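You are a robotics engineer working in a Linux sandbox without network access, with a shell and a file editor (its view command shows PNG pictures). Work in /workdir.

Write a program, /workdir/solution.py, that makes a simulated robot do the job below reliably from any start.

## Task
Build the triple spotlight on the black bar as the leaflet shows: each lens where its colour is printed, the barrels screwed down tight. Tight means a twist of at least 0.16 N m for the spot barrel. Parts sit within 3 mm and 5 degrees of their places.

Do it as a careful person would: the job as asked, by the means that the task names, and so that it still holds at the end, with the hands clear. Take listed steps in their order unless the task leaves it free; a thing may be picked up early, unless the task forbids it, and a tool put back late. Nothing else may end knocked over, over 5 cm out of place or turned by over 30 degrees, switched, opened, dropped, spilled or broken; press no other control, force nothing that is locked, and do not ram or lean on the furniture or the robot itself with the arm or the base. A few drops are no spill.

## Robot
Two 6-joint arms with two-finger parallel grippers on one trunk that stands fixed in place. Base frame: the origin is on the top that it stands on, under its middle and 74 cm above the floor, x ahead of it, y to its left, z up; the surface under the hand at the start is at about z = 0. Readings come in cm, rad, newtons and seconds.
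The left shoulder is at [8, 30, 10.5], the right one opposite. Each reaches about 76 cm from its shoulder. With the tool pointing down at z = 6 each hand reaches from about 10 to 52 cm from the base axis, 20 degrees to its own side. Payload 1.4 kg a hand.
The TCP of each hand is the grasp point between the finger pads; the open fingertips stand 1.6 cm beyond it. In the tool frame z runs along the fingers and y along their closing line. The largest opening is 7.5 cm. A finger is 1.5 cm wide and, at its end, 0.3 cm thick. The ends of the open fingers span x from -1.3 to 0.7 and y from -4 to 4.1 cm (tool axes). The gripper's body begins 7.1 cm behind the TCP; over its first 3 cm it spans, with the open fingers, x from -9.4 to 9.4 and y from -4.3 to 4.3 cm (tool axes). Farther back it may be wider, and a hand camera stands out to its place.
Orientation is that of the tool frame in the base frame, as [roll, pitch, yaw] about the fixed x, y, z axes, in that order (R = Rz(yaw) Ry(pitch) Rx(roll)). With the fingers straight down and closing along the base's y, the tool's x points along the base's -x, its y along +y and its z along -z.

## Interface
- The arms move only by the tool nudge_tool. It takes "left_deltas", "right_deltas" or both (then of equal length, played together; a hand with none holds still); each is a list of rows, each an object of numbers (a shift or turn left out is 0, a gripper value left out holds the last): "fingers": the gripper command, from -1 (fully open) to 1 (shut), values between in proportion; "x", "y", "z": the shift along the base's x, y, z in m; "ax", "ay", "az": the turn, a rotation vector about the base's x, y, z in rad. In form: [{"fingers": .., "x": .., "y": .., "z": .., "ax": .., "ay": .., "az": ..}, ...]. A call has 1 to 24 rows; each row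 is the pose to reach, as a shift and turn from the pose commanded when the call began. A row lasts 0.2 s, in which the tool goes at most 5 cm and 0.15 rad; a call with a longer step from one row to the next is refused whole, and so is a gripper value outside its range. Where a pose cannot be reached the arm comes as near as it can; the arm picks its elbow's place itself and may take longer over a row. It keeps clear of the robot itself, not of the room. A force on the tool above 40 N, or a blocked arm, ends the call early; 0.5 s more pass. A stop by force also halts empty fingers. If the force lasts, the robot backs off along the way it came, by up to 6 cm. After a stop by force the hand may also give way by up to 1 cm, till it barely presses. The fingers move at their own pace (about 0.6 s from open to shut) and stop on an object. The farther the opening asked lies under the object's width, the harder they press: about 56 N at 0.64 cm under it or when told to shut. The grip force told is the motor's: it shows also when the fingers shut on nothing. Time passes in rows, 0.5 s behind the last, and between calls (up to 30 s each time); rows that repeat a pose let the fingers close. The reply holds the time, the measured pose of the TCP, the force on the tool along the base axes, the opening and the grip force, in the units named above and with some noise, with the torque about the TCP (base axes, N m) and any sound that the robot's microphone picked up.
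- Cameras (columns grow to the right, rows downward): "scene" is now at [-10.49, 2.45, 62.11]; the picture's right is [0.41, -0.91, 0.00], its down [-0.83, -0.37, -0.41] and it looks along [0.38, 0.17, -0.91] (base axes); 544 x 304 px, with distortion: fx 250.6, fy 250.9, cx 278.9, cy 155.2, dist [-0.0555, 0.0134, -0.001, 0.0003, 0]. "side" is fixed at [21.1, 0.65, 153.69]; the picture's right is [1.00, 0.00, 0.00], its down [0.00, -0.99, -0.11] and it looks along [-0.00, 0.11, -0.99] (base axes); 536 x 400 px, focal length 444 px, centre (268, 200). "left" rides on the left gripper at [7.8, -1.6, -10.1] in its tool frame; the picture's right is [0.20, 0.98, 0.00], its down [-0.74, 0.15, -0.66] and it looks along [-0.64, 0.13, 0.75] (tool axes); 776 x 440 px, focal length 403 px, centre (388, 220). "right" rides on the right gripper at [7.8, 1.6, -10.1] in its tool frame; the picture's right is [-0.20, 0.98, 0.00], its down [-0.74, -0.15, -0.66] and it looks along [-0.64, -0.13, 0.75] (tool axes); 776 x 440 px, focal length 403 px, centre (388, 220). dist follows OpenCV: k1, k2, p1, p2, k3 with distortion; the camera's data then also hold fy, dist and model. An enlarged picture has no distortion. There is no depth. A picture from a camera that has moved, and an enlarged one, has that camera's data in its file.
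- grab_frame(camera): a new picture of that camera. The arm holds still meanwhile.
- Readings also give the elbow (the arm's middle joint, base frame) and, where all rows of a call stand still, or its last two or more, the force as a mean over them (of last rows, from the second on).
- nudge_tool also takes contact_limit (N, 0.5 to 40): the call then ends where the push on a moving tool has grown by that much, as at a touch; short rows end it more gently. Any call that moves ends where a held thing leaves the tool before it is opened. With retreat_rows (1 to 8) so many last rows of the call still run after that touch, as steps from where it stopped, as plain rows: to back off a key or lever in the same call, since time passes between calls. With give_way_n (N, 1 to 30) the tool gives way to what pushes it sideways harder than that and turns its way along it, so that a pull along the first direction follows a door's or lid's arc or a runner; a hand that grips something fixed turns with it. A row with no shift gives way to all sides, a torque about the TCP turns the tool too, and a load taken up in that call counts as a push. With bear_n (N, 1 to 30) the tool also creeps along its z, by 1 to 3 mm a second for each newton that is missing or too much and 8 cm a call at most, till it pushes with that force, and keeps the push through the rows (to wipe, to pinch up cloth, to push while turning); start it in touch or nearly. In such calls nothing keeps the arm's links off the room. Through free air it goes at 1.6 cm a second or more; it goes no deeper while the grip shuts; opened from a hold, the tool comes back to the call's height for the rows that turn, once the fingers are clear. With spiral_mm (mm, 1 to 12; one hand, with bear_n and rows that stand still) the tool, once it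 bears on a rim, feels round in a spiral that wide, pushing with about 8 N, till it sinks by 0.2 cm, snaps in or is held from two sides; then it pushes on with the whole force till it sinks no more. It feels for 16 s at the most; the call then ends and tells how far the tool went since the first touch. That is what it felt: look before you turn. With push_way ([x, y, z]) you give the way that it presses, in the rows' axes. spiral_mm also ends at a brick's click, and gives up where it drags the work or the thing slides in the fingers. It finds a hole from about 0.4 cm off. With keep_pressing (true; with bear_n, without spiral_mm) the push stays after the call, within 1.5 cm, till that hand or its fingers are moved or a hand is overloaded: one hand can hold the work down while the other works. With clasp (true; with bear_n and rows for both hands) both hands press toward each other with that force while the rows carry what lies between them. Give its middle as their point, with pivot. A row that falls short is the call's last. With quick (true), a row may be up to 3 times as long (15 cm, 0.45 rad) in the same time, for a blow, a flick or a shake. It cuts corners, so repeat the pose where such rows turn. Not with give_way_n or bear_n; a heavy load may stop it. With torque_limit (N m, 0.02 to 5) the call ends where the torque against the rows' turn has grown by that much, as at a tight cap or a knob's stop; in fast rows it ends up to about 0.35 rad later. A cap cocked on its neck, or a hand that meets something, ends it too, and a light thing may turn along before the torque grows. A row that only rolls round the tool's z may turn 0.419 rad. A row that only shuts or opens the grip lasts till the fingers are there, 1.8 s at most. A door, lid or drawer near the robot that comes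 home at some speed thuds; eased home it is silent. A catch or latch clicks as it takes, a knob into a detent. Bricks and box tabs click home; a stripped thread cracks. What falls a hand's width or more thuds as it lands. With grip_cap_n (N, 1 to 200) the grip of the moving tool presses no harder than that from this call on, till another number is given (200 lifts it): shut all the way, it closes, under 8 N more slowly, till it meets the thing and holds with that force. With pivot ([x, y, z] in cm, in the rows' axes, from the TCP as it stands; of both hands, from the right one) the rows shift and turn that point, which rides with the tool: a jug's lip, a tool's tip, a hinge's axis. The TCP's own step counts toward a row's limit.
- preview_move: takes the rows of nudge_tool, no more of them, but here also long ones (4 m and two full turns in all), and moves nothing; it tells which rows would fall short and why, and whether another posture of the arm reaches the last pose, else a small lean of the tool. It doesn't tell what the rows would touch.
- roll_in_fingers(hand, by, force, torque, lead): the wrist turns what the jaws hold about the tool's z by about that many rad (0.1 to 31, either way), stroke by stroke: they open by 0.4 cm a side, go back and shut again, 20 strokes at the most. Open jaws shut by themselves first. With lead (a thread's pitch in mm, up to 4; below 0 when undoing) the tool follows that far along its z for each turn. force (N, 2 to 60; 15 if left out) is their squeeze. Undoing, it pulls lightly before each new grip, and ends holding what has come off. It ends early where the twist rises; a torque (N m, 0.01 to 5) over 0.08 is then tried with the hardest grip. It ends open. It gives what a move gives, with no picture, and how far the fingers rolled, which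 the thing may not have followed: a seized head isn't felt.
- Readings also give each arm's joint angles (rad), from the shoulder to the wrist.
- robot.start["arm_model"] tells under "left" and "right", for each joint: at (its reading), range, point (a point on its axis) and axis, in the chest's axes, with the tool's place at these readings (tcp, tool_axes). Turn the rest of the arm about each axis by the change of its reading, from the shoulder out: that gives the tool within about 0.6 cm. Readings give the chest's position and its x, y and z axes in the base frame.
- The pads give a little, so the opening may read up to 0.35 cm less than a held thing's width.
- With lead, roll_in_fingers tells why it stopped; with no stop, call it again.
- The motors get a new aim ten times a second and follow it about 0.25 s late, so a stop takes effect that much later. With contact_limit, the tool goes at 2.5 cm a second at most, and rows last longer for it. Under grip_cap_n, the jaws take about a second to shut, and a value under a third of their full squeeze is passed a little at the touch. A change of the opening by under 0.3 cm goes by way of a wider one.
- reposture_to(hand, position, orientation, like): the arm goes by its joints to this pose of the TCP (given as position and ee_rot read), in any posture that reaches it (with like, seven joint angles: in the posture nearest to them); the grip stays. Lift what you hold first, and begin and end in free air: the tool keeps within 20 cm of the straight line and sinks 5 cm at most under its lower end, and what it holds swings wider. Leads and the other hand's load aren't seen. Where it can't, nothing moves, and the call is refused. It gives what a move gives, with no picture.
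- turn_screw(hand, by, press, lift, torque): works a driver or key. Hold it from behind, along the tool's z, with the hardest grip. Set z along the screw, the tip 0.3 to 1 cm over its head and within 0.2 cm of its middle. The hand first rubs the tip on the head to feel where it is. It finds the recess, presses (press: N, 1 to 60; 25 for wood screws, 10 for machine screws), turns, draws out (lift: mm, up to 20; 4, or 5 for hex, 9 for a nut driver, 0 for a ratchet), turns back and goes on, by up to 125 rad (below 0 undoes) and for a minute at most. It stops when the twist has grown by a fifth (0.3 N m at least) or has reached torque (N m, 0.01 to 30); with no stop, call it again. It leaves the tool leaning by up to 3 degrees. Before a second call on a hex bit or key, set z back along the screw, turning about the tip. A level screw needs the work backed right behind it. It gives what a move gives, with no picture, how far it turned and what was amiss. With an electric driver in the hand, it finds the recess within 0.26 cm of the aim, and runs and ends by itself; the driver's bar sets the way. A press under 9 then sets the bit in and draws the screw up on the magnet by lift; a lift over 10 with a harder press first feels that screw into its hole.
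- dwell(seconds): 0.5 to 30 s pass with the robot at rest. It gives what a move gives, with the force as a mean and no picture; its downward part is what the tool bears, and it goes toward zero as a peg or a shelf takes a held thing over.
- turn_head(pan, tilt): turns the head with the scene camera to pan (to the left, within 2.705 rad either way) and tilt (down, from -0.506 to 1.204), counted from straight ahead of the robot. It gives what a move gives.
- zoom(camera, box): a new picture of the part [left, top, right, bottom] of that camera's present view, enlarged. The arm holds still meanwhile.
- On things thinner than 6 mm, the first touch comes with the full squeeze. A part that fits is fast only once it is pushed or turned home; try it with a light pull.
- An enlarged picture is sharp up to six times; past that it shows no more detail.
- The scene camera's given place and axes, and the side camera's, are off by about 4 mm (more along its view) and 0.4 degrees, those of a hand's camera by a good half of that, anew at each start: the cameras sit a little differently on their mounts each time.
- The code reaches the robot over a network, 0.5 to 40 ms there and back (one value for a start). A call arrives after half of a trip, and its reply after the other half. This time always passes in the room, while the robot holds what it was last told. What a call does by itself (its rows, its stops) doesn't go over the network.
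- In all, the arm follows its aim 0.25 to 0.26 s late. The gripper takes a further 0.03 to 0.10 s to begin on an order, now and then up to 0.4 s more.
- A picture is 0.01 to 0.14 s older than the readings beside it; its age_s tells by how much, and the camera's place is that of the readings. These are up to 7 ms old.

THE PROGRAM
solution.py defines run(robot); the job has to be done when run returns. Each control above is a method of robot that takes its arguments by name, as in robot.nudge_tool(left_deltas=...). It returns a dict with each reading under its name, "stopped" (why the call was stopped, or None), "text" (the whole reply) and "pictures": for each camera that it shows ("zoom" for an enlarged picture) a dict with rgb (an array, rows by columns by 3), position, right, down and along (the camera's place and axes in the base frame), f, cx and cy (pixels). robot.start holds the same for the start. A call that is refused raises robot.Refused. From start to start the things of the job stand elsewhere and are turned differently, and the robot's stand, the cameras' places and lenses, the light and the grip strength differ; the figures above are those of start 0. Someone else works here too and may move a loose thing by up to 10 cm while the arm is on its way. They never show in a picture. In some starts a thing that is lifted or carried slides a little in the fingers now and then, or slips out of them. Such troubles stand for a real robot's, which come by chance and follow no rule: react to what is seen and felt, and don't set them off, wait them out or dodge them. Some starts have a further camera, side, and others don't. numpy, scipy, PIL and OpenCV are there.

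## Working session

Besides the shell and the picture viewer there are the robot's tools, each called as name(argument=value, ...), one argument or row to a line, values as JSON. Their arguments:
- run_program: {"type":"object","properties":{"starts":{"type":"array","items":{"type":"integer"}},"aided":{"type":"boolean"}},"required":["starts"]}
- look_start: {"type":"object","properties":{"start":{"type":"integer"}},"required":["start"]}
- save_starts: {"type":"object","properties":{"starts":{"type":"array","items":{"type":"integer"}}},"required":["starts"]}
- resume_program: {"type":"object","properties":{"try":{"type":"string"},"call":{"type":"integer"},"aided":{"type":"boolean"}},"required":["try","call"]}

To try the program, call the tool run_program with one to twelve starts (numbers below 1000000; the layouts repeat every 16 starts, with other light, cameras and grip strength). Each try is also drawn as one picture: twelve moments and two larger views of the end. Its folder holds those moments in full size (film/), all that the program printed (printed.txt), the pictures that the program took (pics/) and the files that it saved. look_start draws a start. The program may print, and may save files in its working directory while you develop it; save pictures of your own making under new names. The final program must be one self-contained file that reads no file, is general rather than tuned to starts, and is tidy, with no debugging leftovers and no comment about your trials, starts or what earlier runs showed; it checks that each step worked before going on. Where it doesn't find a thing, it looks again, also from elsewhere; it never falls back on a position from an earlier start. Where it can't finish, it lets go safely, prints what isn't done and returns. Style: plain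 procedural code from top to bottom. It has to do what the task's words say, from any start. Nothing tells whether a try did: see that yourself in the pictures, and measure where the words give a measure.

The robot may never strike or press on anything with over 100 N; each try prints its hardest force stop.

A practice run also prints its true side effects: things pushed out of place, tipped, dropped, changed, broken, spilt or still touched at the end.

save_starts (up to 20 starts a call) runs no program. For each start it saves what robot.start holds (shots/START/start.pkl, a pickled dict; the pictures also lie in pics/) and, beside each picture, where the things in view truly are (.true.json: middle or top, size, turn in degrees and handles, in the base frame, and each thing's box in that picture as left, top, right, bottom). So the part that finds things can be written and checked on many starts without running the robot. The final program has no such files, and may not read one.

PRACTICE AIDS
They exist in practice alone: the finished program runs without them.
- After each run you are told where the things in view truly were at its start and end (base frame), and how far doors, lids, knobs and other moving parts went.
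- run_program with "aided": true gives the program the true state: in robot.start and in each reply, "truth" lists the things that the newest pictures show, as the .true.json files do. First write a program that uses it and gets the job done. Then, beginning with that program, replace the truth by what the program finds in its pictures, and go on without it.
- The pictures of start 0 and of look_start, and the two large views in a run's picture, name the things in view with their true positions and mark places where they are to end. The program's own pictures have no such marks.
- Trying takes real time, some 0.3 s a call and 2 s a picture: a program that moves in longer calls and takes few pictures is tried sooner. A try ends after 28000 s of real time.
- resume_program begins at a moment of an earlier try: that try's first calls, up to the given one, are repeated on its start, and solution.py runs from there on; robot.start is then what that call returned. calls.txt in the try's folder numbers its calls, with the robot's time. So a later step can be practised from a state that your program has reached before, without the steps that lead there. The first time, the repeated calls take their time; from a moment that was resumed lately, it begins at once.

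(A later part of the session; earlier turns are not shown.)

run_program(
  starts=[107,123,96,102,95,103,100,98,106,109,88,92],
  aided=true,
)

```text
start 107: the program ran to its end; ended at 1049 s after 608 calls; force stops 0; side effects: none; picture: runs/026_start107/film.png
truly, at the start (base frame, cm): ceiling bar middle [22.4, -11.0, 1.7], turned -83.0 degrees; heat sink middle [35.5, -0.7, 1.8], turned 163.0 degrees; led module middle [11.0, 12.1, 0.6], turned 126.0 degrees; reflector cup middle [10.3, 4.2, 1.2], turned 125.0 degrees; amber lens middle [0.9, -19.5, 0.6], turned 1.0 degrees; heat sink middle [-4.1, 22.2, 1.8], turned -32.0 degrees; led module middle [24.9, 43.4, 0.6], turned -116.0 degrees; reflector cup middle [31.5, 11.9, 1.2], turned -84.0 degrees; white lens middle [25.5, -52.9, 0.6], turned 24.0 degrees; heat sink middle [26.9, 34.4, 1.8], turned -130.0 degrees; led module middle [28.5, 24.2, 0.6], turned 96.0 degrees; reflector cup middle [22.7, 17.2, 1.2], turned 36.0 degrees; blue lens middle [36.3, -15.7, 0.6], turned 91.0 degrees; spot barrel middle [35.1, -28.3, 3.5], turned 31.0 degrees; spot barrel middle [41.6, -48.4, 3.5], turned 31.0 degrees; spot barrel middle [8.7, -44.8, 3.5], turned -135.0 degrees
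truly, at the end (base frame, cm): ceiling bar middle [22.4, -11.0, 1.7], turned -83.0 degrees; heat sink middle [23.6, -20.9, 4.2], turned 98.0 degrees; led module middle [23.6, -20.9, 5.8], turned 97.0 degrees; reflector cup middle [23.5, -20.9, 7.1], turned 20.0 degrees; amber lens middle [0.9, -19.5, 0.6], turned 1.0 degrees; heat sink middle [21.1, -1.1, 4.2], turned -82.0 degrees; led module middle [22.4, -10.9, 5.8], turned 97.0 degrees; reflector cup middle [22.4, -10.9, 7.1], turned 163.0 degrees; white lens middle [22.3, -11.0, 8.4], turned 84.0 degrees; heat sink middle [22.4, -11.0, 4.2], turned -83.0 degrees; led module middle [21.0, -1.0, 5.8], turned 98.0 degrees; reflector cup middle [21.0, -1.0, 7.1], turned 88.0 degrees; blue lens middle [23.5, -20.9, 8.4], turned 9.0 degrees; spot barrel middle [35.1, -28.3, 3.5], turned 31.0 degrees; spot barrel middle [41.6, -48.4, 3.5], turned 31.0 degrees; spot barrel middle [8.7, -44.8, 3.5], turned -135.0 degrees
Looking again, as a sink is no longer where it was.
Looking again, as no lens can be taken to the bar.
Looking again, as no lens can be taken to the bar.
Looking again, as no lens can be taken to the bar.
Looking again, as no lens can be taken to the bar.
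Looking again, as no lens can be taken to the bar.
Looking again, as no lens can be taken to the bar.
Looking again, as no lens can be taken to the bar.
Not done: lens at seat 3, barrel at seat 1, barrel at seat 2, barrel at seat 3, tightening at seat 1, tightening at seat 2, tightening at seat 3

start 123: the program ran to its end; ended at 1022 s after 609 calls; force stops 0; side effects: none; picture: runs/026_start123/film.png
truly, at the start (base frame, cm): ceiling bar middle [22.4, -11.0, 1.7], turned -83.0 degrees; heat sink middle [35.5, -0.7, 1.8], turned 163.0 degrees; led module middle [11.0, 12.1, 0.6], turned 126.0 degrees; reflector cup middle [10.3, 4.2, 1.2], turned 125.0 degrees; amber lens middle [0.9, -19.5, 0.6], turned 1.0 degrees; heat sink middle [-4.1, 22.2, 1.8], turned -32.0 degrees; led module middle [24.9, 43.4, 0.6], turned -116.0 degrees; reflector cup middle [31.5, 11.9, 1.2], turned -84.0 degrees; white lens middle [25.5, -52.9, 0.6], turned 24.0 degrees; heat sink middle [26.9, 34.4, 1.8], turned -130.0 degrees; led module middle [28.5, 24.2, 0.6], turned 96.0 degrees; reflector cup middle [22.7, 17.2, 1.2], turned 36.0 degrees; blue lens middle [36.3, -15.7, 0.6], turned 91.0 degrees; spot barrel middle [35.1, -28.3, 3.5], turned 31.0 degrees; spot barrel middle [41.6, -48.4, 3.5], turned 31.0 degrees; spot barrel middle [8.7, -44.8, 3.5], turned -135.0 degrees
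truly, at the end (base frame, cm): ceiling bar middle [22.4, -11.0, 1.7], turned -83.0 degrees; heat sink middle [23.6, -21.0, 4.2], turned 97.0 degrees; led module middle [23.5, -21.0, 5.8], turned 97.0 degrees; reflector cup middle [23.6, -20.9, 7.1], turned 12.0 degrees; amber lens middle [0.9, -19.5, 0.6], turned 1.0 degrees; heat sink middle [21.1, -1.1, 4.2], turned -83.0 degrees; led module middle [22.4, -11.0, 5.8], turned -82.0 degrees; reflector cup middle [22.4, -11.0, 7.1], turned 28.0 degrees; white lens middle [22.4, -11.0, 8.4], turned 92.0 degrees; heat sink middle [22.4, -11.0, 4.2], turned -82.0 degrees; led module middle [21.1, -1.0, 5.8], turned 97.0 degrees; reflector cup middle [21.0, -1.0, 7.1], turned 43.0 degrees; blue lens middle [23.6, -20.9, 8.4], turned 2.0 degrees; spot barrel middle [35.1, -28.3, 3.5], turned 31.0 degrees; spot barrel middle [41.6, -48.4, 3.5], turned 31.0 degrees; spot barrel middle [8.7, -44.8, 3.5], turned -135.0 degrees
Looking again, as the fingers do not get to a cup.
Looking again, as no lens can be taken to the bar.
Looking again, as no lens can be taken to the bar.
Looking again, as no lens can be taken to the bar.
Looking again, as no lens can be taken to the bar.
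Looking again, as no lens can be taken to the bar.
Looking again, as no lens can be taken to the bar.
Looking again, as no lens can be taken to the bar.
Not done: lens at seat 3, barrel at seat 1, barrel at seat 2, barrel at seat 3, tightening at seat 1, tightening at seat 2, tightening at seat 3

start 96: the program ran to its end; ended at 1505 s after 796 calls; force stops 0; side effects: none; picture: runs/026_start96/film.png
truly, at the start (base frame, cm): ceiling bar middle [19.3, 4.7, 1.7], turned -72.0 degrees; heat sink middle [21.3, 26.6, 1.8], turned 123.0 degrees; led module middle [38.0, 10.1, 0.6], turned 9.0 degrees; reflector cup middle [16.0, 60.3, 1.2], turned 44.0 degrees; amber lens middle [33.3, 2.7, 0.6], turned 124.0 degrees; heat sink middle [15.4, 44.1, 1.8], turned 149.0 degrees; led module middle [38.4, 33.1, 0.6], turned 156.0 degrees; reflector cup middle [32.0, 58.9, 1.2], turned 44.0 degrees; white lens middle [33.1, -32.8, 0.6], turned 10.0 degrees; heat sink middle [32.2, 48.1, 1.8], turned -61.0 degrees; led module middle [46.6, 54.0, 0.6], turned 130.0 degrees; reflector cup middle [40.0, 23.6, 1.2], turned 110.0 degrees; blue lens middle [39.0, -18.4, 0.6], turned -171.0 degrees; spot barrel middle [4.8, -12.8, 3.5], turned -66.0 degrees; spot barrel middle [16.8, -20.5, 3.5], turned -125.0 degrees; spot barrel middle [43.1, -2.9, 3.5], turned -85.0 degrees
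truly, at the end (base frame, cm): ceiling bar middle [19.3, 4.8, 1.7], turned -73.0 degrees; heat sink middle [16.3, 14.3, 4.2], turned 108.0 degrees; led module middle [22.4, -4.8, 5.8], turned -73.0 degrees; reflector cup middle [16.3, 14.5, 7.1], turned -20.0 degrees; amber lens middle [16.4, 14.5, 8.4], turned 146.0 degrees; heat sink middle [19.3, 4.8, 4.2], turned 107.0 degrees; led module middle [16.3, 14.4, 5.8], turned 107.0 degrees; reflector cup middle [19.4, 4.8, 7.1], turned 12.0 degrees; white lens middle [19.5, 4.8, 8.4], turned 51.0 degrees; heat sink middle [22.3, -4.8, 4.2], turned 107.0 degrees; led module middle [19.4, 4.8, 5.8], turned -73.0 degrees; reflector cup middle [22.3, -4.7, 7.1], turned -39.0 degrees; blue lens middle [22.3, -4.7, 8.4], turned -161.0 degrees; spot barrel middle [16.3, 14.3, 5.9], turned 39.0 degrees; spot barrel middle [22.3, -4.8, 5.9], turned 56.0 degrees; spot barrel middle [19.3, 4.8, 5.9], turned 19.0 degrees
Looking again, as a sink was lost from sight.
Looking again, as a sink is no longer where it was.
The spotlight is built and its barrels are tight.

start 102: the program ran to its end; ended at 1617 s after 841 calls; force stops 0; side effects: none; picture: runs/026_start102/film.png
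truly, at the start (base frame, cm): ceiling bar middle [31.5, -6.5, 1.7], turned -90.0 degrees; heat sink middle [47.9, 29.6, 1.8], turned -146.0 degrees; led module middle [19.2, -13.1, 0.6], turned 128.0 degrees; reflector cup middle [25.3, 44.0, 1.2], turned 74.0 degrees; amber lens middle [16.9, -22.1, 0.6], turned 2.0 degrees; heat sink middle [19.6, -3.9, 1.8], turned 161.0 degrees; led module middle [42.4, 1.0, 0.6], turned 0.0 degrees; reflector cup middle [27.8, 17.8, 1.2], turned -165.0 degrees; white lens middle [39.5, -40.6, 0.6], turned -40.0 degrees; heat sink middle [28.1, 25.4, 1.8], turned 160.0 degrees; led module middle [14.3, 15.2, 0.6], turned 17.0 degrees; reflector cup middle [16.6, 27.6, 1.2], turned -133.0 degrees; blue lens middle [30.1, -40.1, 0.6], turned -145.0 degrees; spot barrel middle [41.7, -9.9, 3.5], turned -107.0 degrees; spot barrel middle [32.3, -30.0, 3.5], turned -27.0 degrees; spot barrel middle [40.7, -27.4, 3.5], turned 1.0 degrees
truly, at the end (base frame, cm): ceiling bar middle [31.5, -6.5, 1.7], turned -90.0 degrees; heat sink middle [31.6, 3.6, 4.2], turned -90.0 degrees; led module middle [31.5, -16.4, 5.8], turned 90.0 degrees; reflector cup middle [31.5, -6.4, 7.1], turned -101.0 degrees; amber lens middle [31.6, 3.5, 8.4], turned -170.0 degrees; heat sink middle [31.5, -16.4, 4.2], turned 90.0 degrees; led module middle [31.6, -6.4, 5.8], turned -90.0 degrees; reflector cup middle [31.6, 3.5, 7.1], turned 66.0 degrees; white lens middle [31.5, -6.5, 8.4], turned 133.0 degrees; heat sink middle [31.5, -6.5, 4.2], turned 90.0 degrees; led module middle [31.6, 3.6, 5.8], turned -89.0 degrees; reflector cup middle [31.4, -16.5, 7.1], turned -132.0 degrees; blue lens middle [31.4, -16.5, 8.4], turned -151.0 degrees;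 spot barrel middle [31.5, 3.5, 5.9], turned -47.0 degrees; spot barrel middle [31.6, -16.5, 5.9], turned -24.0 degrees; spot barrel middle [31.5, -6.5, 5.9], turned 89.0 degrees
Looking again, as a led was lost from sight.
Looking again, as a cup slipped out of the left hand.
The spotlight is built and its barrels are tight.

start 95: the program ran to its end; ended at 1627 s after 857 calls; force stops 0; side effects: none; picture: runs/026_start95/film.png
truly, at the start (base frame, cm): ceiling bar middle [32.0, -8.4, 1.7], turned -89.0 degrees; heat sink middle [29.4, 27.4, 1.8], turned -66.0 degrees; led module middle [38.6, 20.4, 0.6], turned 11.0 degrees; reflector cup middle [38.0, 32.7, 1.2], turned -120.0 degrees; amber lens middle [15.8, -47.6, 0.6], turned 144.0 degrees; heat sink middle [12.9, -0.5, 1.8], turned -128.0 degrees; led module middle [47.0, -4.7, 0.6], turned -74.0 degrees; reflector cup middle [28.8, 41.7, 1.2], turned -16.0 degrees; white lens middle [19.5, -24.2, 0.6], turned -80.0 degrees; heat sink middle [47.3, 29.8, 1.8], turned -165.0 degrees; led module middle [27.9, 13.4, 0.6], turned 141.0 degrees; reflector cup middle [47.2, 41.2, 1.2], turned 157.0 degrees; blue lens middle [43.7, -22.9, 0.6], turned 123.0 degrees; spot barrel middle [32.3, -30.7, 3.5], turned 54.0 degrees; spot barrel middle [12.4, -15.3, 3.5], turned 1.0 degrees; spot barrel middle [42.2, -13.2, 3.5], turned 85.0 degrees
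truly, at the end (base frame, cm): ceiling bar middle [32.1, -8.4, 1.7], turned -89.0 degrees; heat sink middle [32.1, -8.5, 4.2], turned 92.0 degrees; led module middle [31.8, 1.6, 5.8], turned 91.0 degrees; reflector cup middle [31.9, 1.7, 7.1], turned 167.0 degrees; amber lens middle [31.9, 1.7, 8.4], turned -163.0 degrees; heat sink middle [32.3, -18.4, 4.2], turned 91.0 degrees; led module middle [32.2, -18.4, 5.8], turned 91.0 degrees; reflector cup middle [32.1, -8.6, 7.1], turned 174.0 degrees; white lens middle [32.1, -8.6, 8.4], turned 10.0 degrees; heat sink middle [31.9, 1.6, 4.2], turned -89.0 degrees; led module middle [32.1, -8.5, 5.8], turned -88.0 degrees; reflector cup middle [32.2, -18.4, 7.1], turned -37.0 degrees; blue lens middle [32.1, -18.4, 8.4], turned 168.0 degrees; spot barrel middle [32.3, -18.4, 5.9], turned 61.0 degrees; spot barrel middle [31.9, 1.6, 5.9], turned -172.0 degrees; spot barrel middle [32.1, -8.4, 5.9], turned 40.0 degrees
Looking again, as the fingers do not get to a cup.
Looking again, as the fingers do not get to a cup.
The spotlight is built and its barrels are tight.

start 103: the program ran to its end; ended at 1517 s after 774 calls; force stops 0; side effects: none; picture: runs/026_start103/film.png
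truly, at the start (base frame, cm): ceiling bar middle [36.9, -1.4, 1.7], turned -105.0 degrees; heat sink middle [21.6, 52.1, 1.8], turned -162.0 degrees; led module middle [19.0, 17.1, 0.6], turned 42.0 degrees; reflector cup middle [41.9, 27.8, 1.2], turned 135.0 degrees; amber lens middle [20.1, -22.9, 0.6], turned 85.0 degrees; heat sink middle [21.6, 42.9, 1.8], turned -163.0 degrees; led module middle [40.5, 50.6, 0.6], turned 140.0 degrees; reflector cup middle [37.8, 41.6, 1.2], turned -93.0 degrees; white lens middle [36.7, -39.1, 0.6], turned 98.0 degrees; heat sink middle [26.6, 34.1, 1.8], turned 137.0 degrees; led module middle [46.6, 38.9, 0.6], turned -139.0 degrees; reflector cup middle [23.7, 24.2, 1.2], turned 1.0 degrees; blue lens middle [46.8, -32.1, 0.6], turned 79.0 degrees; spot barrel middle [21.5, 6.5, 3.5], turned -12.0 degrees; spot barrel middle [33.2, -30.1, 3.5], turned -131.0 degrees; spot barrel middle [21.8, -44.4, 3.5], turned 0.0 degrees
truly, at the end (base frame, cm): ceiling bar middle [36.8, -1.3, 1.7], turned -105.0 degrees; heat sink middle [36.8, -1.3, 4.2], turned -105.0 degrees; led module middle [34.2, -10.9, 5.8], turned 75.0 degrees; reflector cup middle [39.4, 8.4, 7.1], turned 150.0 degrees; amber lens middle [39.4, 8.5, 8.4], turned 168.0 degrees; heat sink middle [34.2, -10.9, 4.2], turned -105.0 degrees; led module middle [39.4, 8.4, 5.8], turned 76.0 degrees; reflector cup middle [36.7, -1.2, 7.1], turned 85.0 degrees; white lens middle [36.6, -1.1, 8.4], turned 135.0 degrees; heat sink middle [39.4, 8.4, 4.2], turned 75.0 degrees; led module middle [36.8, -1.2, 5.8], turned -105.0 degrees; blue lens middle [34.2, -10.8, 8.4], turned 100.0 degrees; spot barrel middle [39.4, 8.3, 5.9], turned 12.0 degrees; spot barrel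 middle [34.2, -11.0, 5.9], turned -127.0 degrees; spot barrel middle [36.8, -1.3, 5.9], turned -16.0 degrees; strip pack middle [21.5, 78.5, 0.8], turned 3.0 degrees
The spotlight is built and its barrels are tight.

start 100: the program ran to its end; ended at 1523 s after 778 calls; force stops 0; side effects: none; picture: runs/026_start100/film.png
truly, at the start (base frame, cm): ceiling bar middle [33.8, -17.4, 1.7], turned -93.0 degrees; heat sink middle [43.1, 11.0, 1.8], turned 95.0 degrees; led module middle [22.8, -2.5, 0.6], turned 17.0 degrees; reflector cup middle [20.1, -13.8, 1.2], turned -3.0 degrees; amber lens middle [34.7, -45.6, 0.6], turned -158.0 degrees; heat sink middle [49.8, 16.7, 1.8], turned -77.0 degrees; led module middle [5.4, 15.0, 0.6], turned 12.0 degrees; reflector cup middle [33.6, 22.3, 1.2], turned -114.0 degrees; white lens middle [52.2, -46.3, 0.6], turned 67.0 degrees; heat sink middle [35.8, 13.4, 1.8], turned 14.0 degrees; led module middle [41.1, 2.7, 0.6], turned -54.0 degrees; reflector cup middle [14.3, 13.7, 1.2], turned -157.0 degrees; blue lens middle [12.5, -16.5, 0.6], turned 86.0 degrees; spot barrel middle [45.7, -13.5, 3.5], turned 94.0 degrees; spot barrel middle [29.9, -58.6, 3.5], turned -1.0 degrees; spot barrel middle [44.5, -33.5, 3.5], turned -17.0 degrees
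truly, at the end (base frame, cm): ceiling bar middle [33.8, -17.4, 1.7], turned -93.0 degrees; heat sink middle [33.2, -27.3, 4.2], turned -93.0 degrees; led module middle [33.2, -27.3, 5.8], turned -93.0 degrees; reflector cup middle [33.3, -27.4, 7.1], turned -48.0 degrees; amber lens middle [34.5, -7.4, 8.4], turned 23.0 degrees; heat sink middle [34.4, -7.4, 4.2], turned -93.0 degrees; led module middle [34.4, -7.4, 5.8], turned -93.0 degrees; reflector cup middle [34.5, -7.4, 7.1], turned 96.0 degrees; white lens middle [33.8, -17.4, 8.4], turned 97.0 degrees; heat sink middle [33.8, -17.4, 4.2], turned -93.0 degrees; led module middle [33.8, -17.4, 5.8], turned -93.0 degrees; reflector cup middle [33.8, -17.4, 7.1], turned -151.0 degrees; blue lens middle [33.3, -27.3, 8.4], turned 86.0 degrees; spot barrel middle [33.8, -17.4, 5.9], turned 101.0 degrees; spot barrel middle [33.2, -27.4, 5.9], turned 44.0 degrees; spot barrel middle [34.4, -7.4, 5.9], turned 13.0 degrees
The spotlight is built and its barrels are tight.

start 98: the program ran to its end; ended at 1481 s after 789 calls; force stops 0; side effects: none; picture: runs/026_start98/film.png
truly, at the start (base frame, cm): ceiling bar middle [38.9, 0.9, 1.7], turned 67.0 degrees; heat sink middle [25.1, 34.8, 1.8], turned 173.0 degrees; led module middle [46.4, 41.6, 0.6], turned 156.0 degrees; reflector cup middle [34.5, 47.2, 1.2], turned 93.0 degrees; amber lens middle [29.7, -25.5, 0.6], turned 163.0 degrees; heat sink middle [17.9, 34.4, 1.8], turned 153.0 degrees; led module middle [35.0, 39.6, 0.6], turned -14.0 degrees; reflector cup middle [34.7, 25.2, 1.2], turned -96.0 degrees; white lens middle [21.5, -24.6, 0.6], turned 24.0 degrees; heat sink middle [26.1, 43.4, 1.8], turned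 -49.0 degrees; led module middle [17.1, 16.7, 0.6], turned -167.0 degrees; reflector cup middle [43.5, 22.8, 1.2], turned 164.0 degrees; blue lens middle [45.2, -23.4, 0.6], turned 59.0 degrees; spot barrel middle [41.3, -31.1, 3.5], turned 173.0 degrees; spot barrel middle [14.9, -12.3, 3.5], turned 96.0 degrees; spot barrel middle [47.1, -47.6, 3.5], turned -21.0 degrees
truly, at the end (base frame, cm): ceiling bar middle [38.9, 0.9, 1.7], turned 67.0 degrees; led module middle [38.9, 1.0, 5.8], turned 67.0 degrees; reflector cup middle [42.9, 10.0, 7.1], turned 37.0 degrees; amber lens middle [35.0, -8.3, 8.4], turned -86.0 degrees; heat sink middle [34.9, -8.4, 4.2], turned -113.0 degrees; led module middle [42.9, 10.0, 5.8], turned 67.0 degrees; reflector cup middle [38.9, 1.0, 7.1], turned -123.0 degrees; white lens middle [38.8, 1.0, 8.4], turned -72.0 degrees; heat sink middle [38.9, 0.9, 4.2], turned 67.0 degrees; led module middle [35.0, -8.3, 5.8], turned -113.0 degrees; reflector cup middle [35.0, -8.3, 7.1], turned 127.0 degrees; blue lens middle [42.9, 10.0, 8.4], turned 152.0 degrees; spot barrel middle [34.9, -8.3, 5.9], turned 46.0 degrees; spot barrel middle [42.8, 10.1, 5.9], turned 156.0 degrees; spot barrel middle [38.9, 0.9, 5.9], turned 46.0 degrees; strip pack middle [21.5, 78.5, 0.8], turned 3.0 degrees
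The spotlight is built and its barrels are tight.

start 106: the program ran to its end; ended at 1614 s after 847 calls; force stops 0; side effects: none; picture: runs/026_start106/film.png
truly, at the start (base frame, cm): ceiling bar middle [31.8, -4.7, 1.7], turned -92.0 degrees; heat sink middle [44.5, 38.1, 1.8], turned 170.0 degrees; led module middle [19.1, -5.1, 0.6], turned -11.0 degrees; reflector cup middle [37.1, 17.7, 1.2], turned -121.0 degrees; amber lens middle [31.6, -60.3, 0.6], turned 20.0 degrees; heat sink middle [53.7, 14.2, 1.8], turned 73.0 degrees; led module middle [9.4, 16.5, 0.6], turned -68.0 degrees; reflector cup middle [45.0, -3.3, 1.2], turned -80.0 degrees; white lens middle [16.1, -16.3, 0.6], turned 14.0 degrees; heat sink middle [50.6, 30.8, 1.8], turned -46.0 degrees; led module middle [12.2, 39.2, 0.6], turned 126.0 degrees; reflector cup middle [21.8, 27.8, 1.2], turned -132.0 degrees; blue lens middle [33.7, -38.2, 0.6], turned -63.0 degrees; spot barrel middle [43.8, -28.0, 3.5], turned -62.0 degrees; spot barrel middle [40.8, -58.4, 3.5], turned 1.0 degrees; spot barrel middle [42.3, -18.6, 3.5], turned -152.0 degrees
truly, at the end (base frame, cm): ceiling bar middle [31.8, -4.8, 1.7], turned -92.0 degrees; heat sink middle [32.2, 5.2, 4.2], turned -92.0 degrees; led module middle [31.3, -14.8, 5.8], turned -92.0 degrees; reflector cup middle [32.0, 5.3, 7.1], turned -115.0 degrees; amber lens middle [32.0, 5.3, 8.4], turned -39.0 degrees; heat sink middle [31.4, -14.7, 4.2], turned -92.0 degrees; led module middle [32.1, 5.3, 5.8], turned 87.0 degrees; reflector cup middle [31.3, -14.7, 7.1], turned -156.0 degrees; white lens middle [31.8, -4.8, 8.4], turned 169.0 degrees; heat sink middle [31.8, -4.7, 4.2], turned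 -92.0 degrees; led module middle [31.8, -4.7, 5.8], turned 87.0 degrees; reflector cup middle [31.8, -4.8, 7.1], turned 71.0 degrees; blue lens middle [31.3, -14.8, 8.4], turned -56.0 degrees; spot barrel middle [32.2, 5.2, 5.9], turned -47.0 degrees; spot barrel middle [31.8, -4.8, 5.9], turned 75.0 degrees; spot barrel middle [31.3, -14.8, 5.9], turned 125.0 degrees
Looking again, as the fingers do not get to a sink.
Looking again, as the fingers do not get to a sink.
The spotlight is built and its barrels are tight.

start 109: the program ran to its end; ended at 2015 s after 1088 calls; force stops 0; side effects: none; picture: runs/026_start109/film.png
truly, at the start (base frame, cm): ceiling bar middle [33.6, -18.8, 1.7], turned -90.0 degrees; heat sink middle [32.4, 15.2, 1.8], turned 96.0 degrees; led module middle [43.1, -7.5, 0.6], turned -139.0 degrees; reflector cup middle [17.6, 23.8, 1.2], turned 13.0 degrees; amber lens middle [14.7, -34.3, 0.6], turned -80.0 degrees; heat sink middle [38.9, 5.3, 1.8], turned 22.0 degrees; led module middle [22.1, -12.4, 0.6], turned -109.0 degrees; reflector cup middle [23.1, -3.5, 1.2], turned -87.0 degrees; white lens middle [24.2, -55.3, 0.6], turned -115.0 degrees; heat sink middle [12.5, 8.7, 1.8], turned 82.0 degrees; led module middle [51.7, 13.3, 0.6], turned -2.0 degrees; reflector cup middle [32.8, 23.3, 1.2], turned 28.0 degrees; blue lens middle [37.7, -56.9, 0.6], turned -100.0 degrees; spot barrel middle [35.4, -42.6, 3.5], turned 51.0 degrees; spot barrel middle [15.2, -49.5, 3.5], turned -87.0 degrees; spot barrel middle [43.6, -25.6, 3.5], turned -91.0 degrees
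truly, at the end (base frame, cm): ceiling bar middle [33.6, -18.9, 1.7], turned -90.0 degrees; heat sink middle [33.7, -8.9, 4.2], turned -91.0 degrees; led module middle [33.5, -28.8, 5.8], turned 90.0 degrees; reflector cup middle [33.7, -8.8, 7.1], turned 110.0 degrees; amber lens middle [33.7, -8.9, 8.4], turned -71.0 degrees; heat sink middle [33.6, -28.8, 4.2], turned 90.0 degrees; led module middle [33.6, -18.9, 5.8], turned -89.0 degrees; reflector cup middle [33.5, -28.9, 7.1], turned -150.0 degrees; white lens middle [33.5, -19.0, 8.4], turned -56.0 degrees; heat sink middle [33.6, -18.8, 4.2], turned 90.0 degrees; led module middle [33.7, -8.8, 5.8], turned 88.0 degrees; reflector cup middle [33.6, -18.9, 7.1], turned -74.0 degrees; blue lens middle [33.5, -28.9, 8.4], turned -55.0 degrees; spot barrel middle [33.6, -18.9, 5.9], turned 83.0 degrees; spot barrel middle [33.6, -8.9, 5.9], turned -13.0 degrees; spot barrel middle [33.6, -28.9, 5.9], turned 179.0 degrees
Looking again, as a sink was lost from sight.
Looking again, as the right hand is held up short of its place.
Looking again, as the fingers do not get to a lens.
Looking again, as the right hand is held up short of its place.
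Looking again, as the fingers do not get to a lens.
Looking again, as the fingers do not get to a lens.
The spotlight is built and its barrels are tight.

start 88: the program ran to its end; ended at 1741 s after 917 calls; force stops 0; side effects: none; picture: runs/026_start88/film.png
truly, at the start (base frame, cm): ceiling bar middle [31.6, -12.9, 1.7], turned 96.0 degrees; heat sink middle [20.4, 19.7, 1.8], turned 165.0 degrees; led module middle [46.5, -0.4, 0.6], turned 159.0 degrees; reflector cup middle [23.6, 32.6, 1.2], turned -100.0 degrees; amber lens middle [33.6, -35.1, 0.6], turned 118.0 degrees; heat sink middle [30.0, 24.6, 1.8], turned 111.0 degrees; led module middle [47.7, 40.8, 0.6], turned 96.0 degrees; reflector cup middle [16.0, 2.1, 1.2], turned 137.0 degrees; white lens middle [29.3, -48.1, 0.6], turned 26.0 degrees; heat sink middle [38.3, 26.5, 1.8], turned -77.0 degrees; led module middle [45.1, 20.9, 0.6], turned -89.0 degrees; reflector cup middle [30.5, 14.5, 1.2], turned -79.0 degrees; blue lens middle [16.4, -17.0, 0.6], turned 33.0 degrees; spot barrel middle [43.1, -29.0, 3.5], turned -170.0 degrees; spot barrel middle [44.8, -19.1, 3.5], turned 109.0 degrees; spot barrel middle [55.1, -38.7, 3.5], turned -53.0 degrees
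truly, at the end (base frame, cm): ceiling bar middle [31.6, -13.0, 1.7], turned 96.0 degrees; heat sink middle [31.6, -13.0, 4.2], turned 96.0 degrees; led module middle [31.6, -12.9, 5.8], turned -84.0 degrees; reflector cup middle [32.5, -22.9, 7.1], turned 23.0 degrees; amber lens middle [32.5, -22.8, 8.4], turned 125.0 degrees; heat sink middle [32.6, -22.9, 4.2], turned -84.0 degrees; led module middle [32.6, -22.9, 5.8], turned -83.0 degrees; reflector cup middle [31.6, -13.0, 7.1], turned 5.0 degrees; white lens middle [31.5, -13.0, 8.4], turned 130.0 degrees; heat sink middle [30.6, -3.1, 4.2], turned 96.0 degrees; led module middle [30.5, -3.1, 5.8], turned 95.0 degrees; reflector cup middle [30.6, -3.1, 7.1], turned -60.0 degrees; blue lens middle [30.6, -3.2, 8.4], turned 148.0 degrees; spot barrel middle [31.6, -13.0, 5.9], turned -87.0 degrees; spot barrel middle [32.7, -23.0, 5.9], turned 132.0 degrees; spot barrel middle [30.5, -3.1, 5.9], turned -23.0 degrees
Looking again, as the fingers do not get to a cup.
Looking again, as a lens was lost from sight.
Looking again, as a lens is no longer where it was.
The spotlight is built and its barrels are tight.

start 92: the program ran to its end; ended at 1569 s after 809 calls; force stops 0; side effects: none; picture: runs/026_start92/film.png
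truly, at the start (base frame, cm): ceiling bar middle [30.2, 3.6, 1.7], turned -83.0 degrees; heat sink middle [40.5, 43.6, 1.8], turned -80.0 degrees; led module middle [9.2, 15.4, 0.6], turned -141.0 degrees; reflector cup middle [37.9, 32.5, 1.2], turned 90.0 degrees; amber lens middle [37.0, -31.2, 0.6], turned -106.0 degrees; heat sink middle [55.7, 38.7, 1.8], turned -114.0 degrees; led module middle [15.2, 55.6, 0.6], turned 97.0 degrees; reflector cup middle [41.6, 10.5, 1.2], turned 171.0 degrees; white lens middle [44.4, -15.2, 0.6], turned 159.0 degrees; heat sink middle [30.5, 26.8, 1.8], turned -53.0 degrees; led module middle [26.4, 40.4, 0.6], turned -100.0 degrees; reflector cup middle [40.7, 23.9, 1.2], turned -164.0 degrees; blue lens middle [41.6, -5.2, 0.6], turned -25.0 degrees; spot barrel middle [52.9, -26.4, 3.5], turned -3.0 degrees; spot barrel middle [27.2, -21.7, 3.5], turned -154.0 degrees; spot barrel middle [12.8, -4.0, 3.5], turned 9.0 degrees
truly, at the end (base frame, cm): ceiling bar middle [30.1, 3.6, 1.7], turned -84.0 degrees; heat sink middle [29.1, 13.6, 4.2], turned -84.0 degrees; led module middle [31.2, -6.3, 5.8], turned 95.0 degrees; reflector cup middle [29.1, 13.7, 7.1], turned 96.0 degrees; amber lens middle [29.0, 13.7, 8.4], turned 30.0 degrees; heat sink middle [31.2, -6.3, 4.2], turned 96.0 degrees; led module middle [30.1, 3.6, 5.8], turned -84.0 degrees; reflector cup middle [30.1, 3.6, 7.1], turned -130.0 degrees; white lens middle [30.0, 3.6, 8.4], turned 173.0 degrees; heat sink middle [30.1, 3.7, 4.2], turned -83.0 degrees; led module middle [29.1, 13.6, 5.8], turned -84.0 degrees; reflector cup middle [31.1, -6.3, 7.1], turned 120.0 degrees; blue lens middle [31.1, -6.2, 8.4], turned -139.0 degrees; spot barrel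 middle [31.2, -6.3, 5.9], turned -48.0 degrees; spot barrel middle [30.1, 3.6, 5.9], turned -64.0 degrees; spot barrel middle [29.0, 13.6, 5.9], turned 68.0 degrees
Looking again, as the left hand is held up short of its place.
The spotlight is built and its barrels are tight.
```

```bash
cd /workdir; grep -n "approach .*lens\|survey \[" runs/026_start107/trace.txt | cut -c1-220 | tail -8; grep -n "bias" runs/026_start107/trace.txt | tail -3 | cut -c1-220;  grep -n "bias" runs/026_start123/trace.txt | tail -2 | cut -c1-220; echo; awk '/approach right .*amber/{p=1} p{print} /mount/{if(p)exit}' runs/026_start109/trace.txt | cut -c1-230 | head -120
```

```text
224: 495  survey [bar 0.84] ['blue', 'white', 'amber'] [ 223.7 -105.9   -0.     0.     0.    97.1] [('barrel', 35, -28), ('barrel', 9, -44), ('barrel', 41, -48), ('lens', 1, -19)] {} [4, 4, 3]
225: 495  approach right ('lens', 'amber') at [  0.7 -19.1] seat 2 spot [32.  0.  0.] cost 18.7 tilt -0.65 head 2.49->4.97  t=866 real=1820
230: 528  survey [bar 0.84] ['blue', 'white', 'amber'] [ 224.5 -106.3   -0.     0.     0.    97.2] [('barrel', 35, -28), ('barrel', 9, -44), ('barrel', 41, -48), ('lens', 1, -19)] {} [4, 4, 3]
231: 528  approach right ('lens', 'amber') at [  0.8 -18.9] seat 2 spot None cost 22.0 tilt -0.5 head 2.49->2.88  t=912 real=1896
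236: 561  survey [bar 0.84] ['blue', 'white', 'amber'] [ 222.8 -105.5   -0.     0.     0.    97.2] [('barrel', 35, -28), ('barrel', 42, -48), ('barrel', 9, -44), ('lens', 1, -19)] {} [4, 4, 3]
237: 561  approach right ('lens', 'amber') at [  1.  -18.9] seat 2 spot None cost 22.4 tilt -0.5 head 2.49->2.88  t=955 real=1989
242: 594  survey [bar 0.85] ['blue', 'white', 'amber'] [ 224.2 -106.1   -0.     0.     0.    97.1] [('barrel', 35, -28), ('barrel', 9, -44), ('barrel', 41, -48), ('lens', 1, -19)] {} [4, 4, 3]
243: 594  approach right ('lens', 'amber') at [  0.7 -19. ] seat 2 spot [ 24. -56.   0.] cost 22.3 tilt -0.65 head 2.49->7.20  t=999 real=2071
232: 532   sight_part True [lens 0.87] change [ 36.  -15.2   0.   -0.    0.    0. ] bias [ 0.9 -4.4  1.1 -1.1 10.8 -7. ]
238: 565   sight_part True [lens 0.83] change [ 33.9 -15.4   0.    0.   -0.   -0. ] bias [ 0.8 -4.3  1.1 -1.1 10.8 -7.4]
244: 598   sight_part True [lens 0.90] change [ 32.8 -13.4   0.   -0.    0.   -0. ] bias [  1.7  -5.    1.   -1.   10.4 -14.3]
246: 566   sight_part True [lens 0.85] change [ 34.2 -10.    0.    0.   -0.    0. ] bias [  1.5  -4.    0.7  -4.5   6.1 -10.3]
252: 599   sight_part True [lens 0.80] change [ 32.6 -10.1   0.   -0.    0.    0. ] bias [ 2.  -5.   0.7 -4.5  6.1 -9.1]

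 461  approach right ('lens', 'amber') at [ 15.2 -35.5] seat 2 spot [  6. -60.   0.] cost 7.7 tilt -0.65 head 5.89->6.02  t=882 real=1831
 464   sight_part True [lens 0.97] change [-0.8 -0.4  0.   0.  -0.  -0. ] bias [-1.   2.6  2.6  0.7 -4.4  0.1]
 464  approach True
 464  pick_up 
 465   send right {} F [0.1, -0.7, 2.1] M [0.11, 0.06, -0.01]  ['the right forearm leant on something, up to 4 N']
 466   sight_part True [barrel 0.92,lens 0.83,lens 0.90] change [-0.2  0.4 -0.  -0.   0.  -0.2] bias [-0.8  2.8  2.6  0.7 -4.4  2.7]
 467   send right {} F [0.5, 0.1, 3.8] M [0.15, 0.08, -0.01]  ['the right forearm leant on something, up to 15 N']
 468   send right {} F [-1.1, 0.4, 5.9] M [0.14, 0.18, 0.01]  ['the right forearm leant on something, up to 22 N']
 468   !! pick_up the right hand is held up short of its place []
 468  withdraw 
 469   send left {} F [-0.3, -0.3, -0.9] M [0.02, 0.0, -0.02]  ['the right forearm leant on something, up to 22 N']
 470   send left {} F [0.1, 2.7, 2.2] M [-0.09, 0.03, -0.05]  ['the right forearm leant on something, up to 22 N']
 471   send right {} F [-0.1, -0.4, 4.6] M [0.09, 0.15, 0.03]  ['the right forearm leant on something, up to 22 N']
 472   send right {} F [0.3, -1.0, -2.3] M [0.09, 0.06, 0.05]  ['the right forearm leant on something, up to 16 N']
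 473  survey 
 496  survey [bar 0.76] ['blue', 'white', 'amber'] [ 334.3 -189.6   -0.     0.     0.    90.3] [('barrel', 35, -43), ('barrel', 43, -26), ('barrel', 15, -49), ('lens', 14, -35)] {} [4, 4, 3]
 496  approach right ('lens', 'amber') at [ 14.3 -35. ] seat 2 spot [  6. -60.   0.] cost 19.7 tilt -0.65 head 5.76->6.02  t=910 real=1898
 499   sight_part True [lens 0.90] change [ 1.5 -0.4  0.  -0.   0.  -0. ] bias [-0.   1.6  2.7  0.7 -4.4  2.2]
 499  approach True
 499  pick_up 
 500   send right {} F [-0.6, -1.1, 2.6] M [0.12, 0.09, 0.0]  ['the right forearm leant on something, up to 6 N']
 501   sight_part True [lens 0.80,lens 0.92] change [-0.9 -0.  -0.  -0.  -0.  -0.2] bias [ 0.   2.   2.7  0.7 -4.4  3.2]
 502   send right {} F [-0.5, 0.2, 4.7] M [0.17, 0.13, 0.0]  ['the right forearm leant on something, up to 18 N']
 503   send right {} F [-0.7, 0.5, 6.3] M [0.18, 0.16, 0.02]  ['the right forearm leant on something, up to 25 N']
 504   sight_part True [lens 0.92] change [-2.3  0.9  0.  -0.  -0.   0. ] bias [ 0.   2.1  2.7  0.7 -4.4  5. ]
 505   send right {} F [-2.1, -0.1, 8.2] M [0.19, 0.21, 0.02]  ['the right forearm leant on something, up to 31 N', 'hardest press of base, trunk or arm so far: 31 N']
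 506   sight_part True [lens 0.92] change [-0.   0.5  0.   0.   0.   0. ] bias [ 0.1  2.1  2.7  0.7 -4.4  5.4]
 507   send right {} F [-1.4, 0.5, 9.2] M [0.2, 0.24, -0.01]  ['the right forearm leant on something, up to 33 N', 'hardest press of base, trunk or arm so far: 33 N']
 508   sight_part True [lens 1.00] change [-0.2 -0.2  0.   0.   0.  -0.5] bias [ 0.1  2.1  2.7  0.7 -4.4  5.6]
 509   send right {} F [-2.7, 2.4, 9.8] M [0.22, 0.16, -0.02]  ['the right forearm leant on something, up to 34 N', 'hardest press of base, trunk or arm so far: 34 N']
 510   sight_part True [lens 0.94] change [-0.4  0.3 -0.  -0.  -0.   0.2] bias [ 0.1  2.1  2.7  0.7 -4.4  5.5]
 511    send right {} F [-2.1, 1.4, 9.5] M [0.17, 0.18, 0.01]  ["right hand out of reach, approached as far as the arm can: row 2 (row 2: the arm would meet the robot's body; short by 0.4 cm and 0.0 rad)", 'the right forearm leant
 511   sink_by 0.57 went 0.03 F [-2.1, 1.4, 9.5]
 512    send right {} F [-1.6, 1.2, 11.0] M [0.19, 0.2, 0.04]  ['the right forearm leant on something, up to 37 N', 'hardest press of base, trunk or arm so far: 37 N']
 512   sink_by 0.54 went 0.07 F [-1.6, 1.2, 11.0]
 512   !! pick_up the fingers do not get to a lens []
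 512  withdraw 
 513   send left {} F [1.2, 0.7, 1.1] M [-0.01, 0.05, 0.01]  ['the right forearm leant on something, up to 38 N', 'hardest press of base, trunk or arm so far: 38 N']
 514   send left {} F [-0.3, 1.3, 0.4] M [0.03, 0.04, 0.03]  ['the right forearm leant on something, up to 38 N', 'hardest press of base, trunk or arm so far: 38 N']
 515   send right {} F [-2.7, 0.5, 6.0] M [0.05, 0.05, -0.02]  ['the right forearm leant on something, up to 38 N', 'hardest press of base, trunk or arm so far: 38 N']
 516   send right {} F [-0.7, 0.0, -1.5] M [0.02, -0.07, 0.04]  ['the right forearm leant on something, up to 26 N', 'hardest press of base, trunk or arm so far: 38 N']
 517   send right {} F [-0.5, 2.4, -2.5] M [0.02, 0.08, -0.04]  ['hardest press of base, trunk or arm so far: 38 N']
 517  survey 
 540  survey [bar 0.75] ['blue', 'white', 'amber'] [ 337.6 -191.9   -0.     0.     0.    90.6] [('barrel', 35, -43), ('barrel', 43, -26), ('barrel', 15, -49), ('lens', 14, -35)] {} [4, 4, 3]
 540  approach right ('lens', 'amber') at [ 14.  -34.9] seat 2 spot [  6. -60.   0.] cost 25.8 tilt -0.65 head 5.89->6.02  t=963 real=2025
 541   send right {} F [0.9, 0.5, 1.4] M [-0.05, 0.07, 0.01]  ['hardest press of base, trunk or arm so far: 38 N']
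 543   sight_part True [lens 0.90] change [ 0.4 -0.1  0.  -0.   0.  -0. ] bias [-0.1  1.9  2.7  0.7 -4.4  2.2]
 543  approach True
 543  pick_up 
 544   send right {} F [1.6, -1.1, 2.4] M [0.12, 0.07, 0.0]  ['the right forearm leant on something, up to 11 N', 'hardest press of base, trunk or arm so far: 38 N']
 545   send right {} F [0.3, 0.0, 4.1] M [0.18, 0.09, -0.01]  ['the right forearm leant on something, up to 16 N', 'hardest press of base, trunk or arm so far: 38 N']
 546   sight_part True [barrel 0.92,lens 0.78,lens 0.92] change [-0.7 -0.4 -0.  -0.  -0.  -0. ] bias [-0.1  2.3  2.7  0.7 -4.4  3.5]
 547   send right {} F [-0.5, 0.1, 6.2] M [0.13, 0.11, 0.02]  ['the right forearm leant on something, up to 22 N', 'hardest press of base, trunk or arm so far: 38 N']
 548   send right {} F [-0.2, 0.9, 6.2] M [0.08, 0.04, -0.01]  ["right hand out of reach, approached as far as the arm can: row 8 (row 8: the arm would meet the robot's body; short by 0.4 cm and 0.0 rad)", 'the right forearm leant
 549   sight_part True [lens 0.92] change [-2.6  1.   0.  -0.  -0.   0. ] bias [-0.1  2.3  2.7  0.7 -4.4  4.1]
 550   send right {} F [-0.7, 0.4, 4.0] M [0.02, -0.08, 0.0]  ["right hand out of reach, approached as far as the arm can: row 3 (row 3: the arm would meet the robot's body; short by 0.5 cm and 0.017 rad)", 'the right forearm lean
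 551   send right {} F [0.9, -0.4, 2.8] M [-0.04, -0.09, 0.01]  ["right hand out of reach, approached as far as the arm can: row 1 (row 1: the arm would meet the robot's body; short by 2.2 cm and 0.07 rad)", 'the right forearm lea
 551   !! pick_up the right hand is held up short of its place []
 551  withdraw 
 552   send left {} F [-0.4, -0.2, 0.4] M [0.02, 0.03, -0.01]  ['the right forearm leant on something, up to 12 N', 'hardest press of base, trunk or arm so far: 38 N']
 553   send left {} F [-0.4, -0.7, 0.2] M [0.03, 0.05, 0.0]  ['the right forearm leant on something, up to 12 N', 'hardest press of base, trunk or arm so far: 38 N']
 554   send right {} F [0.4, -0.7, 1.9] M [-0.11, -0.12, 0.0]  ['the right forearm leant on something, up to 13 N', 'hardest press of base, trunk or arm so far: 38 N']
 555   send right {} F [-0.3, 0.1, -2.2] M [-0.06, -0.07, -0.02]  ['right hand out of reach, approached as far as the arm can: row 5 (row 5: joint 4 at its end (1 is at the shoulder); short by 0.3 cm and 0.0 rad)', 'the right fore
 556   send right {} F [-0.4, 0.2, -1.6] M [0.06, -0.09, 0.01]  ['right hand out of reach, approached as far as the arm can: row 3 (row 3: joint 4 at its end (1 is at the shoulder); short by 1.0 cm and 0.035 rad)', 'hardest press 
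 556  survey 
 579  survey [bar 0.75] ['blue', 'white', 'amber'] [ 334.5 -189.7   -0.     0.     0.    90.3] [('barrel', 43, -26), ('barrel', 35, -43), ('barrel', 15, -49), ('lens', 14, -35)] {} [4, 4, 3]
 579  approach right ('lens', 'amber') at [ 14.  -34.9] seat 2 spot [  6. -60.   0.] cost 27.8 tilt -0.65 head 5.76->6.02  t=1006 real=2116
 580   send right {} F [1.0, 0.5, 1.7] M [-0.04, 0.07, -0.01]  ['hardest press of base, trunk or arm so far: 38 N']
 582   sight_part True [lens 0.97] change [ 0.8 -0.6  0.  -0.   0.  -0. ] bias [ 0.3  1.6  2.7  0.7 -4.4  2.5]
 582  approach True
 582  pick_up 
 583   send right {} F [0.8, 0.0, 1.9] M [0.11, 0.05, -0.02]  ['the right forearm leant on something, up to 5 N', 'hardest press of base, trunk or arm so far: 38 N']
 584   sight_part True [lens 0.76,lens 0.96] change [-1.2 -0.6 -0.   0.  -0.  -0.4] bias [ 0.3  2.1  2.7  0.7 -4.4  2.9]
 585   send right {} F [-0.5, -1.0, 3.7] M [0.11, 0.13, 0.01]  ['the right forearm leant on something, up to 15 N', 'hardest press of base, trunk or arm so far: 38 N']
 586   sight_part True [lens 0.93] change [-0.1  0.2 -0.  -0.  -0.  -0. ] bias [ 0.4  2.2  2.7  0.7 -4.4  3.2]
 587   send right {} F [0.1, 1.0, 5.1] M [0.16, 0.1, 0.01]  ['the right forearm leant on something, up to 19 N', 'hardest press of base, trunk or arm so far: 38 N']
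 588   sight_part True [lens 0.94] change [ 0.1 -0.3 -0.   0.   0.   0.2] bias [ 0.4  2.2  2.7  0.7 -4.4  3.5]
 589   send right {} F [-1.4, -0.1, 6.6] M [0.2, 0.18, 0.06]  ['the right forearm leant on something, up to 24 N', 'hardest press of base, trunk or arm so far: 38 N']
 590   sight_part True [lens 0.92] change [-1.6  0.9  0.   0.  -0.  -0.1] bias [ 0.3  2.2  2.7  0.7 -4.4  4.6]
 591   send right {} F [-1.2, 0.4, 7.9] M [0.19, 0.17, 0.0]  ['the right forearm leant on something, up to 26 N', 'hardest press of base, trunk or arm so far: 38 N']
 592   sight_part True [lens 0.94] change [-1.4  0.8  0.  -0.   0.  -0.3] bias [ 0.4  2.2  2.7  0.7 -4.4  4.7]
 593    send right {} F [-0.7, 1.5, 7.7] M [0.21, 0.24, 0.01]  ['the right forearm leant on something, up to 32 N', 'hardest press of base, trunk or arm so far: 38 N']
 593   sink_by 0.58 went 0.15 F [-0.7, 1.5, 7.7]
 594    send right {} F [-2.1, 0.2, 9.5] M [0.18, 0.24, -0.02]  ['the right forearm leant on something, up to 34 N', 'hardest press of base, trunk or arm so far: 38 N']
 594   sink_by 0.42 went 0.06 F [-2.1, 0.2, 9.5]
 594   !! pick_up the fingers do not get to a lens []
 594  withdraw 
 595   send left {} F [0.5, 0.0, 1.0] M [0.01, 0.03, 0.0]  ['the right forearm leant on something, up to 35 N', 'hardest press of base, trunk or arm so far: 38 N']
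 596   send left {} F [-0.6, -0.3, -0.2] M [0.03, -0.01, 0.01]  ['the right forearm leant on something, up to 35 N', 'hardest press of base, trunk or arm so far: 38 N']
 597   send right {} F [-2.0, 0.6, 6.5] M [0.09, 0.18, 0.02]  ['the right forearm leant on something, up to 35 N', 'hardest press of base, trunk or arm so far: 38 N']
 598   send right {} F [-0.5, -0.4, -1.9] M [0.01, -0.04, 0.1]  ['the right forearm leant on something, up to 21 N', 'hardest press of base, trunk or arm so far: 38 N']
 599   send right {} F [-1.1, 1.2, -0.8] M [-0.04, 0.02, 0.01]  ['hardest press of base, trunk or arm so far: 38 N']
 599  survey 
 622  survey [bar 0.76] ['blue', 'white', 'amber'] [ 337.6 -191.9   -0.     0.     0.    90.5] [('barrel', 43, -26), ('barrel', 35, -43), ('barrel', 15, -49), ('lens', 14, -35)] {} [4, 4, 3]
 622  approach right ('lens', 'amber') at [ 14.  -34.9] seat 2 spot [  6. -60.   0.] cost 30.3 tilt -0.65 head 5.76->6.02  t=1056 real=2218
 623   send right {} F [0.0, 0.1, 1.1] M [-0.06, 0.09, 0.0]  ['hardest press of base, trunk or arm so far: 38 N']
 625   sight_part True [lens 0.93] change [ 0.8 -0.6  0.  -0.   0.   0. ] bias [ 0.3  1.5  2.7  0.7 -4.4  2.6]
 625  approach True
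 625  pick_up 
 626   send right {} F [0.2, 0.1, 1.1] M [0.1, 0.01, 0.04]  ['the right forearm leant on something, up to 5 N', 'hardest press of base, trunk or arm so far: 38 N']
 627   sight_part True [barrel 0.86,lens 0.77,lens 0.90] change [-0.4  0.5 -0.   0.   0.   0.1] bias [ 0.4  2.   2.7  0.7 -4.4  2.7]
 628   send right {} F [-0.2, 0.2, 3.2] M [0.16, 0.08, 0.03]  ['the right forearm leant on something, up to 11 N', 'hardest press of base, trunk or arm so far: 38 N']
 629   sight_part True [lens 0.93] change [-0.2 -0.3 -0.  -0.  -0.  -0. ] bias [ 0.3  2.   2.7  0.7 -4.4  3.3]
 630   send right {} F [-1.1, -1.3, 5.2] M [0.15, 0.14, 0.03]  ['the right forearm leant on something, up to 19 N', 'hardest press of base, trunk or arm so far: 38 N']
 631   sight_part True [lens 0.93] change [-0.1  0.1  0.  -0.  -0.  -0.1] bias [ 0.3  2.1  2.7  0.7 -4.4  3.6]
 632   send right {} F [-0.8, -0.4, 5.8] M [0.17, 0.15, 0.0]  ['the right forearm leant on something, up to 23 N', 'hardest press of base, trunk or arm so far: 38 N']
 633   sight_part True [lens 0.94] change [-0.5  0.3  0.   0.  -0.   0.3] bias [ 0.3  2.1  2.7  0.7 -4.4  4.5]
 634   send right {} F [-2.2, -0.6, 7.1] M [0.22, 0.19, 0.02]  ['the right forearm leant on something, up to 26 N', 'hardest press of base, trunk or arm so far: 38 N']
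 635   sight_part True [lens 0.93] change [-0.6  0.3  0.   0.   0.  -0.1] bias [ 0.3  2.2  2.7  0.7 -4.4  5. ]
 636    send right {} F [-2.8, 0.6, 7.3] M [0.21, 0.24, 0.05]  ['the right forearm leant on something, up to 33 N', 'hardest press of base, trunk or arm so far: 38 N']
 636   sink_by 0.72 went 0.40 F [-2.8, 0.6, 7.3]
 637    send right {} F [0.2, 1.2, 11.3] M [0.02, 0.16, 0.09]  ['the right forearm leant on something, up to 32 N', 'hardest press of base, trunk or arm so far: 38 N']
 637   sink_by 0.31 went 0.84 F [0.2, 1.2, 11.3]
 637   !! pick_up the fingers do not get to a lens []
 637  withdraw 
 638   send left {} F [-1.6, -0.6, -0.4] M [0.03, 0.01, 0.0]  ['the right forearm leant on something, up to 25 N', 'hardest press of base, trunk or arm so far: 38 N']
 639   send left {} F [-0.1, -0.6, 0.6] M [0.06, 0.05, 0.01]  ['the right forearm leant on something, up to 25 N', 'hardest press of base, trunk or arm so far: 38 N']
 640   send right {} F [0.6, 0.8, 8.3] M [-0.05, 0.18, 0.12]  ['the right forearm leant on something, up to 25 N', 'hardest press of base, trunk or arm so far: 38 N']
 641   send right {} F [-0.9, -1.0, -2.0] M [0.0, -0.1, 0.02]  ['the right forearm leant on something, up to 20 N', 'hardest press of base, trunk or arm so far: 38 N']
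 642   send right {} F [-0.2, 1.2, -1.8] M [-0.03, 0.02, -0.04]  ['hardest press of base, trunk or arm so far: 38 N']
```

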